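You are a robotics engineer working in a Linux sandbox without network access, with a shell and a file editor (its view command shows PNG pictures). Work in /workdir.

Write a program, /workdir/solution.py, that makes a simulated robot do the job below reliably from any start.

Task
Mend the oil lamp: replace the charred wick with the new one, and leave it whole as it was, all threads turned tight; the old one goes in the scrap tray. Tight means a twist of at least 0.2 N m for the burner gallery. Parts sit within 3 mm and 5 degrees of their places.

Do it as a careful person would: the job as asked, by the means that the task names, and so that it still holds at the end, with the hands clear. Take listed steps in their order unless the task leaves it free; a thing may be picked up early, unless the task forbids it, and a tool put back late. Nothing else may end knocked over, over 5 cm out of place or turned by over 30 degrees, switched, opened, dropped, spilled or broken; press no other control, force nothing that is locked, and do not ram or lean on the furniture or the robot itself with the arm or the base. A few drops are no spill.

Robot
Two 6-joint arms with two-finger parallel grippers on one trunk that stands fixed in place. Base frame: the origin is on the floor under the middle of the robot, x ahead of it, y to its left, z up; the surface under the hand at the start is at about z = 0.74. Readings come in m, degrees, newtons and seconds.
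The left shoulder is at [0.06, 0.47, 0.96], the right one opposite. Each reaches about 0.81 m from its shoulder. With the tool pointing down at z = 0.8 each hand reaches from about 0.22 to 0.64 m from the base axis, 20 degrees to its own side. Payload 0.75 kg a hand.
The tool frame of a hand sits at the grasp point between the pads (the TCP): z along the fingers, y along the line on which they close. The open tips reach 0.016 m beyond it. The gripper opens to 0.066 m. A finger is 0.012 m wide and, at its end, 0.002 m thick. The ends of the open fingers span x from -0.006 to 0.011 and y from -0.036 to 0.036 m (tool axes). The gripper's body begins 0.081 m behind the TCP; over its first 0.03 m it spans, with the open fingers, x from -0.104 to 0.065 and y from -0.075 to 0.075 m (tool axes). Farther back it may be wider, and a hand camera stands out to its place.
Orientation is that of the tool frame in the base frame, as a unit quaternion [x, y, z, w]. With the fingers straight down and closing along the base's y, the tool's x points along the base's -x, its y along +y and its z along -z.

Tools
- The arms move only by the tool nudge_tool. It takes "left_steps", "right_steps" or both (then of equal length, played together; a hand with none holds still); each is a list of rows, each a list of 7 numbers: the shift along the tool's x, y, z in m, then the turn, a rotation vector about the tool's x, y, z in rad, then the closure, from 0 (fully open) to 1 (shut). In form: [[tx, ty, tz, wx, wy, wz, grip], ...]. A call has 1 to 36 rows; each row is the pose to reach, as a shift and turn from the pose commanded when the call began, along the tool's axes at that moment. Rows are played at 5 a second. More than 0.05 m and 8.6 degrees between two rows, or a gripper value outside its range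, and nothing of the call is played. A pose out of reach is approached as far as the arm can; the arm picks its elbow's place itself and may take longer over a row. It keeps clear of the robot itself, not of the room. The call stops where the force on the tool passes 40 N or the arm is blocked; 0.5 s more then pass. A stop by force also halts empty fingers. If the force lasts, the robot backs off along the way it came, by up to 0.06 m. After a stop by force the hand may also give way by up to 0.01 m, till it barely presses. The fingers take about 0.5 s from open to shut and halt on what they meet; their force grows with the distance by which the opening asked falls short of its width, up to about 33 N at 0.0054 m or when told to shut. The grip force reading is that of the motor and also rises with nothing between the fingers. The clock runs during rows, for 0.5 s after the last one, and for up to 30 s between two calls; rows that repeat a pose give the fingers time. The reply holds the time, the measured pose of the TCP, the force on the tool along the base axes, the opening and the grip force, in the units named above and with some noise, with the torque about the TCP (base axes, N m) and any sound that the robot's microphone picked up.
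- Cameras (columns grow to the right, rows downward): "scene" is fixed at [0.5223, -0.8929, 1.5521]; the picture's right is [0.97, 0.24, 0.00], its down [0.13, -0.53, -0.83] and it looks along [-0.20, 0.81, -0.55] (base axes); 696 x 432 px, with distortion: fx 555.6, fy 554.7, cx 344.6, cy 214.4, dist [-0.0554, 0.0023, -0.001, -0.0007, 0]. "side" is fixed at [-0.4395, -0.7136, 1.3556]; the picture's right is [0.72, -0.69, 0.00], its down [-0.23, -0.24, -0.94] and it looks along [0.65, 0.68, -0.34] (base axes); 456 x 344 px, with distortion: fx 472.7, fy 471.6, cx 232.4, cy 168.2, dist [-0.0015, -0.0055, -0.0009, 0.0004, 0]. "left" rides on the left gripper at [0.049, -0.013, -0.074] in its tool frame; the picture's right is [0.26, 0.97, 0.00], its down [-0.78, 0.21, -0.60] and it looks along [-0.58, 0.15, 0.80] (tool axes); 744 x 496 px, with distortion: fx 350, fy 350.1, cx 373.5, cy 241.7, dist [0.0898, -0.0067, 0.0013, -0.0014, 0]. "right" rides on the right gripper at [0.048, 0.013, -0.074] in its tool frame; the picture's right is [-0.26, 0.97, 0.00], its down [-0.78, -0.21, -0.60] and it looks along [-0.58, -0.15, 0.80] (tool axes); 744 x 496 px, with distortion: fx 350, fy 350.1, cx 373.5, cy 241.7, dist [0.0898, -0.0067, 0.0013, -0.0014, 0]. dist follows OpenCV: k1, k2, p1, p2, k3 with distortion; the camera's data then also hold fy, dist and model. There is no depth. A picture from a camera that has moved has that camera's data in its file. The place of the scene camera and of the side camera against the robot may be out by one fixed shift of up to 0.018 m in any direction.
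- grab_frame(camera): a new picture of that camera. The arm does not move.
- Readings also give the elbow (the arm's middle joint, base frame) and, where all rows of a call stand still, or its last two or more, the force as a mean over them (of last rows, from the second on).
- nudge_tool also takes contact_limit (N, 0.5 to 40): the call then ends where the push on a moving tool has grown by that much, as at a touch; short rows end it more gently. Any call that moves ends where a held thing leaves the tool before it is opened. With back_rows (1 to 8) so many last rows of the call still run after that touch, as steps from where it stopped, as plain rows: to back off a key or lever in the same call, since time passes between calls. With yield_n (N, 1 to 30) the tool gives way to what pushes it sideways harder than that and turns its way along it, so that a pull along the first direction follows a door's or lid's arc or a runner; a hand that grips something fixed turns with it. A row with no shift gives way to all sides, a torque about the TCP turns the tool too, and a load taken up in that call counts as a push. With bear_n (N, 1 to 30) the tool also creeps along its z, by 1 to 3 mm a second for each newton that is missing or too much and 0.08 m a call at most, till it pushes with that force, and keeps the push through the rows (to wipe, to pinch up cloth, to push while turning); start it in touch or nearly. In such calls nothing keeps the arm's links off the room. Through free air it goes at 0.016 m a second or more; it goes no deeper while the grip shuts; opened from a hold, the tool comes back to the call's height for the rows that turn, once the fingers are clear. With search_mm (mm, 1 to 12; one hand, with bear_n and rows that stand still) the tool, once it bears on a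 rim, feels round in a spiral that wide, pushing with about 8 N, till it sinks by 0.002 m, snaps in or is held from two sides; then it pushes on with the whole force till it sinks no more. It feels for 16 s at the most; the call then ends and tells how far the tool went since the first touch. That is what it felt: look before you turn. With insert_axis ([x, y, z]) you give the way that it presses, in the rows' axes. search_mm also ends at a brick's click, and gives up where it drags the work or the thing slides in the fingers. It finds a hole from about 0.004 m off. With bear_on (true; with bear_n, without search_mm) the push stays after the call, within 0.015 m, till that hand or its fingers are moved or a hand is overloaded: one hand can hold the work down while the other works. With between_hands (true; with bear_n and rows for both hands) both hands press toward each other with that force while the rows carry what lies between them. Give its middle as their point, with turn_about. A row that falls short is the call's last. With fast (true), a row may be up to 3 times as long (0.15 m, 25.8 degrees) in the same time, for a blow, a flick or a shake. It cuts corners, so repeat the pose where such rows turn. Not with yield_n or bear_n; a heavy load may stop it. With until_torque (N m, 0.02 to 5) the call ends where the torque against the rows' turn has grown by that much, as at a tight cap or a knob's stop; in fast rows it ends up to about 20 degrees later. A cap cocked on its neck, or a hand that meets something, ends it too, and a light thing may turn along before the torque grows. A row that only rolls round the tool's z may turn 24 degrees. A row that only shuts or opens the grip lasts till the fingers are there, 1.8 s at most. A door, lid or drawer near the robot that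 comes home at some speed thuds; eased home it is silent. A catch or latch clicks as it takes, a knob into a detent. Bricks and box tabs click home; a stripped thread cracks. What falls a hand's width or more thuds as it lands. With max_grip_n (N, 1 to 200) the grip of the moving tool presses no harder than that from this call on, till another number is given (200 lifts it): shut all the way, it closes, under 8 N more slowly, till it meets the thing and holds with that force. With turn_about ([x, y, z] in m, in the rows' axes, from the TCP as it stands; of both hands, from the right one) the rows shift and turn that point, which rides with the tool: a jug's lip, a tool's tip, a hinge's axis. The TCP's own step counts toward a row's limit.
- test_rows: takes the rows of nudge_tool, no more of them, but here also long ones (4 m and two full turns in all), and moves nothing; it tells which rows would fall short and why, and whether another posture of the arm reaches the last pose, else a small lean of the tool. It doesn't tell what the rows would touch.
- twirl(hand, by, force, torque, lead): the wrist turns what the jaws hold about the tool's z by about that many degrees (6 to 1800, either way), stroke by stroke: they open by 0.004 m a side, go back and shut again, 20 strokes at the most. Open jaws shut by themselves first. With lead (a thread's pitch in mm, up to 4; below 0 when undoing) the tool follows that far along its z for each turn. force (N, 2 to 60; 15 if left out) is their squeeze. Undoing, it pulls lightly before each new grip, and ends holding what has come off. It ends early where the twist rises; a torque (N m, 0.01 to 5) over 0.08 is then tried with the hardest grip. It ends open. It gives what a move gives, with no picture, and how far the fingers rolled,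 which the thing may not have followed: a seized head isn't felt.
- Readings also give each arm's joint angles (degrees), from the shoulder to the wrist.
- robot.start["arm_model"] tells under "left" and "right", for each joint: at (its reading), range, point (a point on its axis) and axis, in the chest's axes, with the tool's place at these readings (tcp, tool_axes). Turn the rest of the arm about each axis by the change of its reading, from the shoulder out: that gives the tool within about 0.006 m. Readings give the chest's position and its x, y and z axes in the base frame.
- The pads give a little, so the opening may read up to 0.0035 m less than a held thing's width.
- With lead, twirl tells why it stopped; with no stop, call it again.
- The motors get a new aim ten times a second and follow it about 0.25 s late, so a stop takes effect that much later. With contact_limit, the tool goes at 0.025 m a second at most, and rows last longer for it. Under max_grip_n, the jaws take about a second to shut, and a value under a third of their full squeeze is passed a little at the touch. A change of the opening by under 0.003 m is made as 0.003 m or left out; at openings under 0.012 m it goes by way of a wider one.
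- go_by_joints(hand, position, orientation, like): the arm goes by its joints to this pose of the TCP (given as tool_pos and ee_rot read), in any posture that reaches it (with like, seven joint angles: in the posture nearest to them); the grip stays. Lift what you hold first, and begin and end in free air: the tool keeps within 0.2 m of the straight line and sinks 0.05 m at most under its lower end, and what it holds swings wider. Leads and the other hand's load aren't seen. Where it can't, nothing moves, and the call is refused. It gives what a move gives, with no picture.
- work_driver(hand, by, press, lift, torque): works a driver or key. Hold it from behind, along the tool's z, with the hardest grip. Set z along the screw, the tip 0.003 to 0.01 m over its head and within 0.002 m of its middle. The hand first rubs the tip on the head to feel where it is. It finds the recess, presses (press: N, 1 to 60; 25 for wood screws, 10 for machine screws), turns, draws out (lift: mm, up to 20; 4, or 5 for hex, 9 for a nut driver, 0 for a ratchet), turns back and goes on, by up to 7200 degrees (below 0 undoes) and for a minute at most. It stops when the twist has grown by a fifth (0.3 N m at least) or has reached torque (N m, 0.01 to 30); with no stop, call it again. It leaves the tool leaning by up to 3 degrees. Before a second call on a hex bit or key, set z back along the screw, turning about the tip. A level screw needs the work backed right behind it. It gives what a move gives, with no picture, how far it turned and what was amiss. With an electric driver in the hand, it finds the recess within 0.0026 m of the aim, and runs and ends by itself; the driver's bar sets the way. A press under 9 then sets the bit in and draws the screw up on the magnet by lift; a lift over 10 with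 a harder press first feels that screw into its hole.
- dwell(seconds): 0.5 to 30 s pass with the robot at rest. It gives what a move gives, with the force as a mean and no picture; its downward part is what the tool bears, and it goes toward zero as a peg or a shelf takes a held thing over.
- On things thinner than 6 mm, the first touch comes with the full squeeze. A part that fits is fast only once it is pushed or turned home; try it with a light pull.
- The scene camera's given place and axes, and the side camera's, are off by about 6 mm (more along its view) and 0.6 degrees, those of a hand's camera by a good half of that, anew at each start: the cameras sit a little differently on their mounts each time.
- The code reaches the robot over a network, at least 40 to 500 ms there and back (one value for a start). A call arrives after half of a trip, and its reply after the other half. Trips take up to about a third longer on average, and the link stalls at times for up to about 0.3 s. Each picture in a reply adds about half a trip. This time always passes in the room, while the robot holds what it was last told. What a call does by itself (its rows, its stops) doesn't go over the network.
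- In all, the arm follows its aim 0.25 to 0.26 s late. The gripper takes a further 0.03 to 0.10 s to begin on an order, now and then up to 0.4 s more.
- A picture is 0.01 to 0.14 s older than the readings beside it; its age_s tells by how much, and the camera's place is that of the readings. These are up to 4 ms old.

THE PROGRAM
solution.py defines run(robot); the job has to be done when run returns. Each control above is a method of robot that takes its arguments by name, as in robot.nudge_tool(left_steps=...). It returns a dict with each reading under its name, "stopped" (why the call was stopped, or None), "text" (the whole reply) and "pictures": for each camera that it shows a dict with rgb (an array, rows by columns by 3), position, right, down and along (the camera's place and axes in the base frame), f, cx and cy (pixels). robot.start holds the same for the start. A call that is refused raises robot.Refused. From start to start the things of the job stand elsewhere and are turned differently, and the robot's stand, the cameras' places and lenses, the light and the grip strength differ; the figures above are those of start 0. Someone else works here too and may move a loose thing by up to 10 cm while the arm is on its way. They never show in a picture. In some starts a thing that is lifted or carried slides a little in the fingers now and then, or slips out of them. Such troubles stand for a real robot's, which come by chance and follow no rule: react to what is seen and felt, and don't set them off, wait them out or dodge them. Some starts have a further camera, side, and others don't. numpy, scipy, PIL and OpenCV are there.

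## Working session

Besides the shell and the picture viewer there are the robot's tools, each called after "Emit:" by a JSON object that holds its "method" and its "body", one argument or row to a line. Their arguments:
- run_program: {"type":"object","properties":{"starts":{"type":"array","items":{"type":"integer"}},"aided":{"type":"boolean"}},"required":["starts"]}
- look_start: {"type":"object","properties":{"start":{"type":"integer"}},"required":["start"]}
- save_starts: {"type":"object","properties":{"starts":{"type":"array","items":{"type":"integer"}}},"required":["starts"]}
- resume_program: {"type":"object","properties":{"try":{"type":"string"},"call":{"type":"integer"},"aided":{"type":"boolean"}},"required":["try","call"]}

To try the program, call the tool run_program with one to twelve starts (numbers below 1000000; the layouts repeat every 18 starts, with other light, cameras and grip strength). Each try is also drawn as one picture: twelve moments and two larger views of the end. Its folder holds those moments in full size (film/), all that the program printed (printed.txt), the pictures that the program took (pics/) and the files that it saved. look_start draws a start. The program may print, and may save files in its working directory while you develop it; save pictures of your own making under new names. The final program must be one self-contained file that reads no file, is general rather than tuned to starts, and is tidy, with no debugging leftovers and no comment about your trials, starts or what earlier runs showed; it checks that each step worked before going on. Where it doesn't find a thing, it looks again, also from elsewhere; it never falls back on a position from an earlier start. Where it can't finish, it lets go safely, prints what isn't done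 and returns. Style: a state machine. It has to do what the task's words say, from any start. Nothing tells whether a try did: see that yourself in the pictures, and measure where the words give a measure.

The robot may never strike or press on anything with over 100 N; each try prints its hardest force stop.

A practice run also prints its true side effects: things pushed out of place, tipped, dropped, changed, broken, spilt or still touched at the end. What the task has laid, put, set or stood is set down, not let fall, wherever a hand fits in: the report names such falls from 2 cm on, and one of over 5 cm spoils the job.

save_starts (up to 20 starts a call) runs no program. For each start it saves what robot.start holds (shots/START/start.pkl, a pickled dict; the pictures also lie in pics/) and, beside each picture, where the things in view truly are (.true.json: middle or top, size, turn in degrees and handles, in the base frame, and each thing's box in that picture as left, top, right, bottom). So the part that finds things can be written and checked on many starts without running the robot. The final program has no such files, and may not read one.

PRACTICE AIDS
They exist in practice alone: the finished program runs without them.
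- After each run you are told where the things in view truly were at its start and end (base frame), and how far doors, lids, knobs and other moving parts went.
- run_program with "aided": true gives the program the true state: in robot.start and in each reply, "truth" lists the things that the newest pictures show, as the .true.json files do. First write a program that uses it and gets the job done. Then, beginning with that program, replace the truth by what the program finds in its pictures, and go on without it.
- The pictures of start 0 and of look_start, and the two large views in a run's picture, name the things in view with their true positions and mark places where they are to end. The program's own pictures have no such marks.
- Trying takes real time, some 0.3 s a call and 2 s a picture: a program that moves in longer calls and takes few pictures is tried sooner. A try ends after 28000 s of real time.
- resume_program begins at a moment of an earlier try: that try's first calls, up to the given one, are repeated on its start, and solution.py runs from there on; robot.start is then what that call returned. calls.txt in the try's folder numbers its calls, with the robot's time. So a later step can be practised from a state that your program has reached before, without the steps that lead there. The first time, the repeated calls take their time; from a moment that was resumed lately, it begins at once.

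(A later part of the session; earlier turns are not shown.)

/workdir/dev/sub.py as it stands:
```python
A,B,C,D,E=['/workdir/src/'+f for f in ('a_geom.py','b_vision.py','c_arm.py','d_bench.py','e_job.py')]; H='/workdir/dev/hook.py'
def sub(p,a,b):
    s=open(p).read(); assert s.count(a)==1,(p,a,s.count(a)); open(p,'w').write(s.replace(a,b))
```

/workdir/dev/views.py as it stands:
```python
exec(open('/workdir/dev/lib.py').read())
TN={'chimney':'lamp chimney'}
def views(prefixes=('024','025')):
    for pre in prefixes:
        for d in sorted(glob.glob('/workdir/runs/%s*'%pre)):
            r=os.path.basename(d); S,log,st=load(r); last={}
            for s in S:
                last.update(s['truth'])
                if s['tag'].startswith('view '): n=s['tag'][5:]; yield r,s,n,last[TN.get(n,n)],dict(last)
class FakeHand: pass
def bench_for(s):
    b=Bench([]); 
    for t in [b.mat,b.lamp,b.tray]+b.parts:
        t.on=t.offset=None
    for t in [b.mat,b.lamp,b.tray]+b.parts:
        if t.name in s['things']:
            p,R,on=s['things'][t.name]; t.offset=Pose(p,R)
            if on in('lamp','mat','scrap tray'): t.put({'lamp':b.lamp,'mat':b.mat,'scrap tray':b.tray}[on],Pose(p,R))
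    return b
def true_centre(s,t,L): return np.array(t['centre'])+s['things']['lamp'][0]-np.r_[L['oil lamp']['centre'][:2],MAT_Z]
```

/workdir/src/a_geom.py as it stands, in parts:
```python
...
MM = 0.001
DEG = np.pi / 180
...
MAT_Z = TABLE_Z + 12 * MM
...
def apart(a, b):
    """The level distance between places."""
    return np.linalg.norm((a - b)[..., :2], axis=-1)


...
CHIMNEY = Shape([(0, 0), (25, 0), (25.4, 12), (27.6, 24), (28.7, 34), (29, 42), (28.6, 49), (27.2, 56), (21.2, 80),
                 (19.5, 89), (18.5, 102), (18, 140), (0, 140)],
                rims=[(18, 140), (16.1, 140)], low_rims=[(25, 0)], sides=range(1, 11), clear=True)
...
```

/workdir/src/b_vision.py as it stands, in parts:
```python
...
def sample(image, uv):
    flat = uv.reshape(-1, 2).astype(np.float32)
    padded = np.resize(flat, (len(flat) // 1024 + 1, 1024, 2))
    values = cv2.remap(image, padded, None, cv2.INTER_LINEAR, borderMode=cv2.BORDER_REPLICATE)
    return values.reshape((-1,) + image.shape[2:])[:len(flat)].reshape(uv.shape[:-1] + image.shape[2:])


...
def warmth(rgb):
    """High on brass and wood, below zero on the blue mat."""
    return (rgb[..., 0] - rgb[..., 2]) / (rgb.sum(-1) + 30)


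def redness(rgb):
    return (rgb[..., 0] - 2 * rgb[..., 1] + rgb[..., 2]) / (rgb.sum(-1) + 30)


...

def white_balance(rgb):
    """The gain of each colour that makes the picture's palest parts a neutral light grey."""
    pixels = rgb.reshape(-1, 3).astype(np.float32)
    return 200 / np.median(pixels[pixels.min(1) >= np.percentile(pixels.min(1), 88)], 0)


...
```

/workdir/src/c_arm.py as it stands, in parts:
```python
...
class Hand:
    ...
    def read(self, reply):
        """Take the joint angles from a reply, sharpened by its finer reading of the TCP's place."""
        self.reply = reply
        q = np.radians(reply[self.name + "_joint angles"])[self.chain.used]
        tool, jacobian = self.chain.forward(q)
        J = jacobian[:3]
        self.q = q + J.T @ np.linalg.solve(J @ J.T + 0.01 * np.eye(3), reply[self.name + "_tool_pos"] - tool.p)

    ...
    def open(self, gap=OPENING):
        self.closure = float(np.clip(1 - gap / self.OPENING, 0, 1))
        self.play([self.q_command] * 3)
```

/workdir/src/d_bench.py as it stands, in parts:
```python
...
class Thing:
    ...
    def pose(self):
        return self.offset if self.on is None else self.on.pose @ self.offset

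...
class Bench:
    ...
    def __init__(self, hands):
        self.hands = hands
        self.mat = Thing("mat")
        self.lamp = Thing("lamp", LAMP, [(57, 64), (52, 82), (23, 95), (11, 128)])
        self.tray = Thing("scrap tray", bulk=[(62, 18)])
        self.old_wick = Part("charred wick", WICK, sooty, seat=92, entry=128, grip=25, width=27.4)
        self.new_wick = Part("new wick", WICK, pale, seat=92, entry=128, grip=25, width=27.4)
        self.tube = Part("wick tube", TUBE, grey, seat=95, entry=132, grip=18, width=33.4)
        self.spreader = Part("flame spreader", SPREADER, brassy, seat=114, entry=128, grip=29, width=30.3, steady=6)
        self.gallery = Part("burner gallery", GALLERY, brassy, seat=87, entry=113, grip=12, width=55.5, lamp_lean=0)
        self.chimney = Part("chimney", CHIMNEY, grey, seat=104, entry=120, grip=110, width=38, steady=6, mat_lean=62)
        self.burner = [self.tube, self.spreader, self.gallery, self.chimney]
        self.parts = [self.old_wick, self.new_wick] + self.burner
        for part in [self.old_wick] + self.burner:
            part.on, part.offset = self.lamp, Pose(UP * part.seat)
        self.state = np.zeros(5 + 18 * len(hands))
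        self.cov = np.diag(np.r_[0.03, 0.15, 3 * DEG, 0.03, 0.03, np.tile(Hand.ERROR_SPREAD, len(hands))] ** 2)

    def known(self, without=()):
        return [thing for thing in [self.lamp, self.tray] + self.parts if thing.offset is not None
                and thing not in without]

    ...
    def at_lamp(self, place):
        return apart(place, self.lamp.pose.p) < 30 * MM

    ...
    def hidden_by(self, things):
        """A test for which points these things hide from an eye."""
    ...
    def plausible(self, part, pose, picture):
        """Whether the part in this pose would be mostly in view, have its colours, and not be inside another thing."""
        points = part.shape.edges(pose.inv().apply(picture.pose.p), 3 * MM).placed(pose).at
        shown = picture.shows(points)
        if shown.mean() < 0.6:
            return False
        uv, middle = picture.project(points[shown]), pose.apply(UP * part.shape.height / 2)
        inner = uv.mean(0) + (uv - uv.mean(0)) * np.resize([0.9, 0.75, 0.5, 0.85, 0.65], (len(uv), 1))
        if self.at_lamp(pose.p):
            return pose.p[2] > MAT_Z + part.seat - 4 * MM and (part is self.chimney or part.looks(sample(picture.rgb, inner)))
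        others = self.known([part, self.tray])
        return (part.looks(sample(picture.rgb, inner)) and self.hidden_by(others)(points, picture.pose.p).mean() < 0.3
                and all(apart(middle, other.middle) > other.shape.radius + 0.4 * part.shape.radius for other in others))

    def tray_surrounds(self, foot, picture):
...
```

View /workdir/pics/m.jpg

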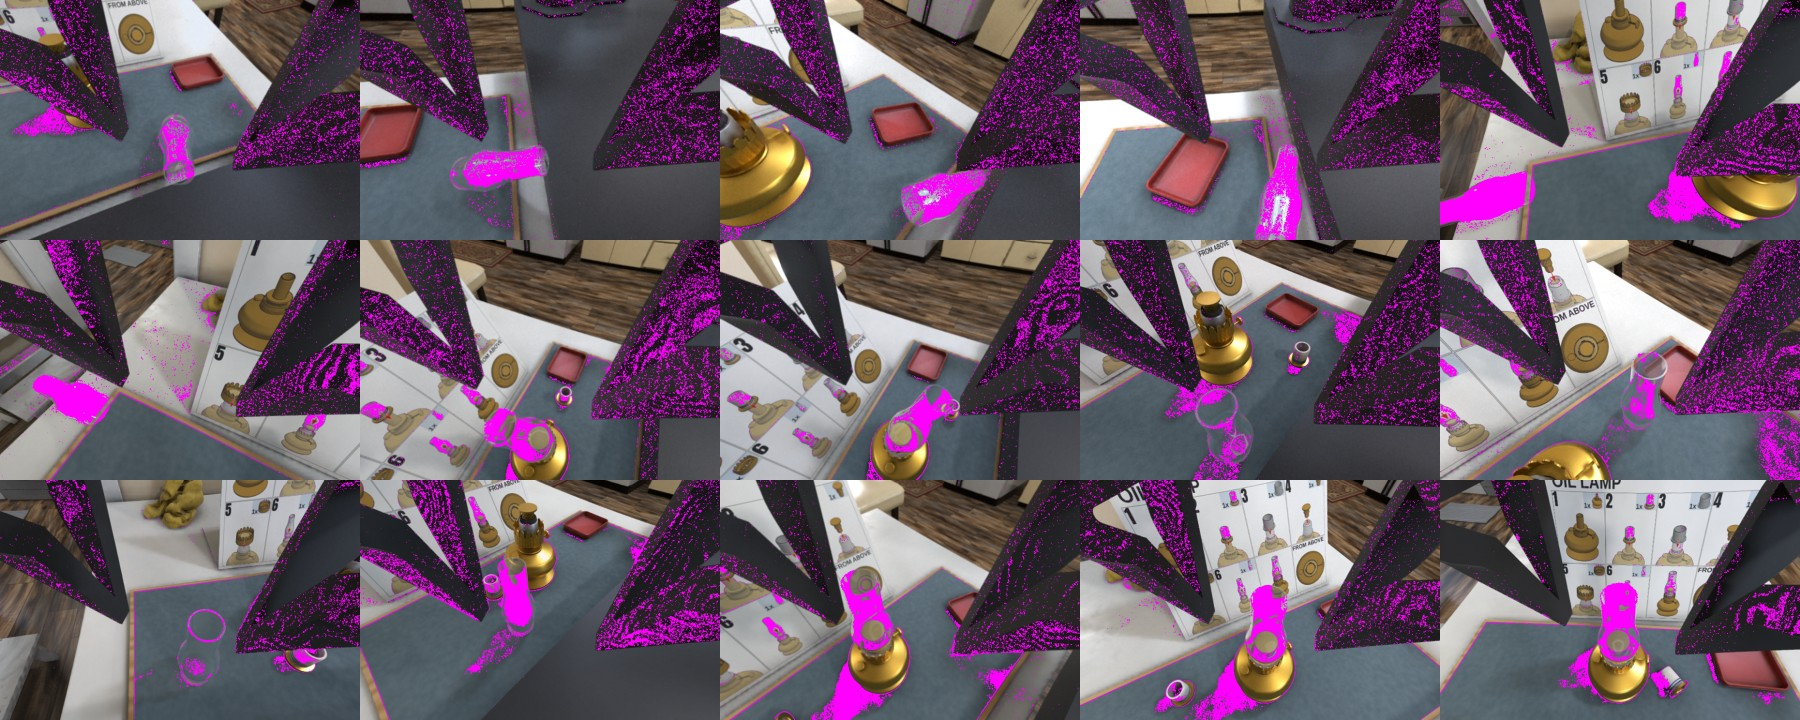

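```bash
cd /workdir && python3 - <<'E'
exec(open('/workdir/dev/sub.py').read())
sub(B,'''def white_balance(rgb):''','''def glassy(colours):
    """As green as the mat but less blue: the chimney, seen from its side."""
    return np.mean((redness(colours) < -0.008) & (abs(warmth(colours) + 0.012) < 0.04) & (colours.min(1) > 80)) > 0.4


def white_balance(rgb):''')
sub(D,'"chimney", CHIMNEY, grey,','"chimney", CHIMNEY, glassy,')
sub(D,'''        if self.at_lamp(pose.p):
            return pose.p[2] > MAT_Z + part.seat - 4 * MM and (part is self.chimney or part.looks(sample(picture.rgb, inner)))
        others = self.known([part, self.tray])
        return (part.looks(sample(picture.rgb, inner)) and self.hidden_by(others)(points, picture.pose.p).mean() < 0.3
                and all(apart(middle, other.middle) > other.shape.radius + 0.4 * part.shape.radius for other in others))
''','''        if not (part is self.chimney and pose.tilt < 35 * DEG or part.looks(sample(picture.rgb, inner))):
            return False
        if self.at_lamp(pose.p):
            return pose.p[2] > MAT_Z + part.seat - 4 * MM
        others = self.known([part, self.tray])
        return (all(apart(middle, other.middle) > other.shape.radius + 0.4 * part.shape.radius for other in others)
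                and self.hidden_by(others)(points, picture.pose.p).mean() < 0.3)
''')
E
export OMP_NUM_THREADS=1; C='n=="chimney" and t["tilt"]>30'; timeout 560 python3 /tmp/t2.py 0 "$C" > /tmp/a & timeout 560 python3 /tmp/t2.py 1 "$C" > /tmp/b; wait; cat /tmp/a /tmp/b | sort -k3,3 -k4,4n -k1,1 -k2,2n | awk '{n++; printf "%s%s", $0, (n%4?" | ":"\n")}'
```

```text
32 70 mney 56 out 0.00 WRONG 21s | 32 72 mney 56 out 0.31 WRONG 17s | 32 74 mney 56 in 0.70  12s | 32 76 mney 56 in 0.67  9s
22 59 mney 65 out 0.30 WRONG 18s | 19 366 mney 100 in 0.44 WRONG 8s | 19 368 mney 100 out 0.40 WRONG 8s | 19 370 mney 100 in 0.51 WRONG 10s
19 372 mney 100 out 0.36 WRONG 18s | 19 374 mney 100 out 0.34 WRONG 21s | 19 376 mney 100 out 0.33 WRONG 21s | 19 378 mney 100 in 0.48  10s
19 380 mney 100 out 0.00 WRONG 21s | 19 382 mney 100 out 0.60  8s | 19 384 mney 100 out 0.32 WRONG 25s | 19 386 mney 100 out 0.39 WRONG 9s
19 388 mney 100 in 0.42 WRONG 6s | 19 390 mney 100 out 0.00 WRONG 17s | 19 392 mney 100 out 0.00 WRONG 18s | 19 394 mney 100 out 0.00 WRONG 21s
19 396 mney 100 in 0.55  11s | 19 398 mney 100 out 0.46 WRONG 13s | 19 400 mney 100 out 0.00 WRONG 19s | 19 402 mney 100 in 0.62  9s
19 404 mney 100 out 0.35 WRONG 21s | 19 406 mney 100 out 0.30 WRONG 13s | 19 408 mney 100 out 0.32 WRONG 7s | 19 410 mney 100 out 0.00 WRONG 16s
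19 412 mney 100 out 0.00 WRONG 17s | 19 414 mney 100 out 0.00 WRONG 16s | 19 416 mney 100 out 0.34 WRONG 19s | 19 418 mney 100 out 0.43 WRONG 12s
29 67 mney 104 in 0.57  12s | 29 69 mney 104 in 0.65  16s | 29 71 mney 104 in 0.53  14s | 29 73 mney 104 in 0.67  10s
```

```bash
cd /workdir; ls; wc -l src/*.py; cat build.sh
```

```text
build.sh
dev
ls_true.py
old
pics
runs
shots
solution.py
src
start0
  282 src/a_geom.py
  367 src/b_vision.py
  280 src/c_arm.py
  384 src/d_bench.py
  484 src/e_job.py
 1797 total
#!/bin/bash
cd /workdir
cat src/*.py "$@" > solution.py
if [ $# -gt 0 ]; then
  sed -i 's/^        agreed = (all(np.sum/        self.last = [(np.sum(agree \& kind), np.sum(kind)) for kind in (is_mat, ~is_mat)], change @ prior_info @ change, change\n&/' solution.py
fi
python3 -m py_compile solution.py && rm -rf __pycache__
```

```bash
cd /workdir; cat src/a_geom.py
```

```text
"""Mend the oil lamp: take it apart, swap the charred wick for the new one, put it together."""
from collections import Counter
from enum import Enum, auto
from functools import cached_property
from itertools import islice

import cv2
import numpy as np
from scipy.linalg import block_diag
from scipy.spatial import cKDTree
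from scipy.spatial.transform import Rotation

MM = 0.001
DEG = np.pi / 180
UP = np.array([0.0, 0.0, 1.0])
TABLE_Z = 0.74
MAT_Z = TABLE_Z + 12 * MM
MAT_HALF = np.array([142.0, 322.0]) * MM      # the blue mat inside the board's wooden border
TRAY_SIZE = np.array([90.0, 110.0]) * MM
TRAY_FLOOR = 4 * MM
THREAD_LENGTH, PITCH = 4 * MM, 2 * MM         # of the burner gallery
BACKDROP_HEIGHT = 0.26                        # of the leaflet, which leans away behind the board
STAND_CORNER = np.array([0.195, 0.845])       # the upper front edge of the robot's own stand: x, z


class Trouble(Exception):
    """A step did not work."""


# ---------------------------------------------------------------- geometry

def rot(vector):
    return cv2.Rodrigues(np.asarray(vector, float))[0]


def rotvec(matrix):
    return Rotation.from_matrix(matrix).as_rotvec()


def unit(v):
    return v / (np.linalg.norm(v, axis=-1, keepdims=True) + 1e-12)


def lattice(*axes):
    return np.stack(np.meshgrid(*axes, indexing="ij"), -1).reshape(-1, len(axes))


def bearing(vector):
    return np.arctan2(vector[1], vector[0])


def ahead(heading):
    return np.array([np.cos(heading), np.sin(heading), 0.0])


def wrapped(angle):
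    return (angle + np.pi) % (2 * np.pi) - np.pi


def apart(a, b):
    """The level distance between places."""
    return np.linalg.norm((a - b)[..., :2], axis=-1)


def tilted(heading, tilt):
    """The axes of a part that faces along heading, with its top tilted that way."""
    return rot(UP * heading) @ rot([0, tilt, 0])


class Pose:
    def __init__(self, p=(0, 0, 0), R=None):
        self.p = np.array(p, float)
        self.R = np.eye(3) if R is None else np.array(R, float)

    def __matmul__(self, other):
        return Pose(self.p + self.R @ other.p, self.R @ other.R)

    def inv(self):
        return Pose(-self.R.T @ self.p, self.R.T)

    def apply(self, points):
        return points @ self.R.T + self.p

    def shifted(self, shift):
        return Pose(self.p + shift, self.R)

    def raised(self, height):
        return self.shifted(UP * height)

    def plus(self, step):
        """Shifted by step[:3] and turned about its own origin by step[3:]."""
        return Pose(self.p + step[:3], rot(step[3:]) @ self.R)

    def minus(self, other):
        return np.r_[self.p - other.p, rotvec(self.R @ other.R.T)]

    def turned_about(self, point, turn):
        R = rot(turn)
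        return Pose(point + R @ (self.p - point), R @ self.R)

    @property
    def tilt(self):
        return np.arccos(np.clip(self.R[2, 2], -1, 1))

    @property
    def upright(self):
        return self.tilt < 5 * DEG

    @property
    def heading(self):
        return bearing(self.R[:, 1]) - np.pi / 2

    def facing(self, heading):
        """The pose of a turned part when it is spun about its own axis to face along heading."""
        tilt = np.arctan2(self.R[:, 2] @ ahead(heading), self.R[2, 2])
        return Pose(self.p, tilted(heading, 0.0 if self.upright else tilt))


def tool_down(heading, lean=0.0):
    """Tool axes with the camera looking along heading and the fingers leaning that way."""
    return tilted(heading, -lean) @ np.diag([-1.0, 1.0, -1.0])


class Edges:
    """Points on visible edges, with the direction along the edge and the outward one."""

    def __init__(self, at, along, out):
        self.at, self.along, self.out = at, along, out

    def __len__(self):
        return len(self.at)

    def __getitem__(self, keep):
        return Edges(self.at[keep], self.along[keep], self.out[keep])

    @staticmethod
    def join(sets):
        return Edges(*(np.vstack([getattr(e, k) for e in sets]) for k in ("at", "along", "out")))

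    def placed(self, pose):
        return Edges(pose.apply(self.at), self.along @ pose.R.T, self.out @ pose.R.T)


def line_edges(start, end, out, step):
    start, end = np.array(start, float), np.array(end, float)
    count = int(np.linalg.norm(end - start) / step)
    return Edges(np.linspace(start, end, count + 2)[1:-1], np.tile(unit(end - start), (count, 1)),
                 np.tile(np.array(out, float), (count, 1)))


def swept(flat, angles):
    """Points or directions given as (radius, height), turned round the z axis."""
    flat = np.broadcast_to(flat, (len(angles), 2))
    return np.c_[flat[:, 0] * np.cos(angles), flat[:, 0] * np.sin(angles), flat[:, 1]]


def circle_edges(radius, height, step):
    angles = np.linspace(0, 2 * np.pi, int(2 * np.pi * radius / step), endpoint=False)
    return Edges(swept([radius, height], angles), swept([1, 0], angles + np.pi / 2), swept([1, 0], angles))


class Shape:
    """A turned part. Its profile lists (radius, height) in mm, anticlockwise round the material.

    Its edges in a picture are the outline of the sides listed and the rims, given like the profile;
    the low rims count only when it is seen from the side or from below."""
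    CELL = 0.1 * MM

    def __init__(self, profile, rims, low_rims=(), sides=(), clear=False):
        self.profile, self.rims, self.sides = np.array(profile, float) * MM, np.array(rims, float) * MM, sides
        self.all_rims = np.array([*rims, *low_rims], float) * MM
        self.radius, self.height = self.profile.max(0)
        cells = np.round(self.profile / self.CELL).astype(np.int32) + [0, 10]
        cells[self.profile[:, 0] == 0, 0] = -10
        solid = np.zeros((cells[:, 1].max() + 10, cells[:, 0].max() + 10), np.uint8)
        self.solid = solid if clear else cv2.erode(cv2.fillPoly(solid, [cells], 1), np.ones((3, 3)))
        self.lying = min(np.arange(60, 120, 0.2) * DEG,
                         key=lambda tilt: self.foot_height(tilt) + self.height / 2 * np.cos(tilt))

    def foot_height(self, tilt):
        """How far the middle of its foot is above its lowest point."""
        return np.max(self.profile @ [abs(np.sin(tilt)), -np.cos(tilt)])

    def resting(self, place, heading=0.0, tilt=0.0):
        """Its pose when it touches a level surface, so tilted, with its middle over this place."""
        return Pose(place + UP * self.foot_height(tilt) - ahead(heading) * np.sin(tilt) * self.height / 2,
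                    tilted(heading, tilt))

    def hides(self, points, eye):
        """Which points the part hides from the eye, both given in the part's own frame."""
        ray, to_middle = unit(eye - points), UP * self.height / 2 - points
        middle = np.sum(to_middle * ray, 1)
        bound = np.hypot(self.radius, self.height / 2)
        near = np.sum(to_middle ** 2, 1) - middle ** 2 < bound ** 2
        points, ray, middle = points[near], ray[near], middle[near]
        first = np.maximum(middle - bound, 0.7 * MM)
        reach = first[:, None] + np.maximum(middle + bound - first, 0)[:, None] * np.linspace(0, 1, 80) ** 1.4
        way = points[:, None] + ray[:, None] * reach[..., None]
        row = np.clip(way[..., 2] / self.CELL + 10.5, 0, self.solid.shape[0] - 1).astype(int)
        col = np.minimum(np.hypot(way[..., 0], way[..., 1]) / self.CELL + 0.5, self.solid.shape[1] - 1).astype(int)
        near[near] = self.solid[row, col].any(1)
        return near

    def edges(self, eye, step):
        rims = self.rims if eye[2] - self.height > 0.4 * apart(eye, 0) else self.all_rims
        found = [circle_edges(radius, height, step) for radius, height in rims]
        along = unit(np.roll(self.profile, -1, 0) - self.profile)
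        normal = np.c_[along[:, 1], -along[:, 0]]
        for i in self.sides:
            start, end = self.profile[i], self.profile[i + 1]
            flat = start + along[i] * np.arange(step / 2, np.linalg.norm(end - start), step)[:, None]
            cosine = (flat[:, 0] + normal[i, 1] * (flat[:, 1] - eye[2]) / normal[i, 0]) / np.hypot(*eye[:2])
            flat, spread = flat[abs(cosine) < 1], np.arccos(cosine[abs(cosine) < 1])
            for angles in (bearing(eye) + spread, bearing(eye) - spread):
                found.append(Edges(swept(flat, angles), swept(along[i], angles), swept(normal[i], angles)))
            if i - 1 in self.sides and along[i] @ normal[i - 1] < 0:
                rim = circle_edges(*start, step)
                before, after = (rim.out * n[0] + UP * n[1] for n in (normal[i - 1], normal[i]))
                facing = [np.sum(n * (eye - rim.at), 1) > 0 for n in (before, after)]
                found.append(Edges(rim.at, rim.along, before + after)[facing[0] != facing[1]])
        edges = Edges.join(found)
        return edges[~self.hides(edges.at, eye)]


LAMP = Shape([(0, 3.4), (54.6, 3.4), (54.6, 4.2), (36, 18), (44, 23), (54.7, 39.4), (55.8, 41.7), (56.3, 44.3),
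              (56.2, 47), (55.4, 49.5), (50.8, 59.3), (49.6, 61.2), (47.9, 62.6), (45.8, 63.6), (23, 70.2),
              (22, 92), (10.6, 92), (10.6, 128), (0, 128)], rims=[(54.6, 3.4)], sides=range(1, 14))
CENTRE_TUBE = Shape([(9.5, 0), (10.6, 0), (10.6, 36), (9.5, 36)], rims=[(9.5, 36), (10.6, 36)])
WICK = Shape([(11.6, 0), (20, 0), (20, 3), (14.3, 3), (14.3, 40), (11.6, 40)],
             rims=[(14.3, 40), (11.6, 40), (20, 3)], low_rims=[(20, 0), (11.6, 0)], sides=[3])
TUBE = Shape([(15.3, 0), (21, 0), (21, 2), (17, 2), (17, 31), (15.3, 31)],
             rims=[(17, 31), (15.3, 31), (21, 2), (15.3, 0)], low_rims=[(21, 0)], sides=[3])
SPREADER = Shape([(0, 0), (7.3, 0), (8.5, 14), (10.5, 14), (10.5, 30.5), (16, 30.5), (16, 32.5), (0, 32.5)],
                 rims=[(16, 32.5), (16, 30.5), (7.3, 0)], low_rims=[(10.5, 14)], sides=[1, 3])
GALLERY = Shape([(22.5, 0), (28.5, 0), (28.5, 30), (26.5, 30), (26.5, 17), (18.5, 17), (18.5, 13), (22.5, 13)],
                rims=[(18.5, 17), (18.5, 13), (26.5, 17)], low_rims=[(28.5, 0), (22.5, 0)])
CHIMNEY = Shape([(0, 0), (25, 0), (25.4, 12), (27.6, 24), (28.7, 34), (29, 42), (28.6, 49), (27.2, 56), (21.2, 80),
                 (19.5, 89), (18.5, 102), (18, 140), (0, 140)],
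                rims=[(18, 140), (16.1, 140)], low_rims=[(25, 0)], sides=range(1, 11), clear=True)


def mat_edges(step):
    """Where the wooden border meets the mat, in the mat's frame; outward is away from the wood."""
    corners = np.c_[MAT_HALF * [[-1, -1], [1, -1], [1, 1], [-1, 1]], np.zeros(4)]
    return Edges.join([line_edges(a, b, np.cross(UP, unit(b - a)), step)
                       for a, b in zip(corners, np.roll(corners, -1, 0))])


def finger_corners(gap, side, length):
    """A finger's outline in the tool frame: up the far edge, across the tip, back along the near edge."""
    far = np.array([-1.8 * MM, side * gap / 2, 16.4 * MM])
    near = far + [9.75 * MM, 0, 0]
    outer = near + [0, side * 2.45 * MM, 0]
    return np.array([far + length * np.array([-0.357, side * 0.098, -1]), far, near, outer,
                     outer + length * np.array([0.207, side * 0.415, -1])])


def finger_edges(gap, length):
    sets = []
    for side in (-1, 1):
        c = finger_corners(gap, side, length)
        sets += [line_edges(c[0], c[1], (-1, -side, 0), 1.5 * MM), line_edges(c[1], c[2], (0, -side, 0.3), 0.7 * MM),
                 line_edges(c[3], c[4], (1, 0, 0), 1.5 * MM)]
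    return Edges.join(sets)


def box_points(*spans):
    return lattice(*(np.linspace(a, b, int(abs(b - a) / step) + 2) for (a, b), step in zip(spans, (20, 20, 60)))) * MM


GRIPPER_BODY = np.vstack([box_points((-30, 30), (-75, 75), (-81, -111)),        # the fingers' rail
                          box_points((45, 72), (-30, 30), (-64, -95)),          # the camera
                          box_points((-110, -55), (-28, 28), (-100, -145)),     # the bracket opposite
                          box_points((-40, 39), (-39, 40), (-140, -240))])      # the wrist


def gripper_hull(gap):
    """Points on the outside of the fingers and of the rest of the gripper, in the tool frame."""
    fingers = [np.linspace(c[i], c[j], 7) for c in (finger_corners(gap, side, 70 * MM) for side in (-1, 1))
               for i, j in ((1, 0), (3, 4))]
    carriages = lattice([-25, 0, 25], gap / 2 / MM + np.array([0, 17, 35]), [-52]) * MM
    return np.vstack(fingers + [carriages, carriages * [1, -1, 1], GRIPPER_BODY])
```

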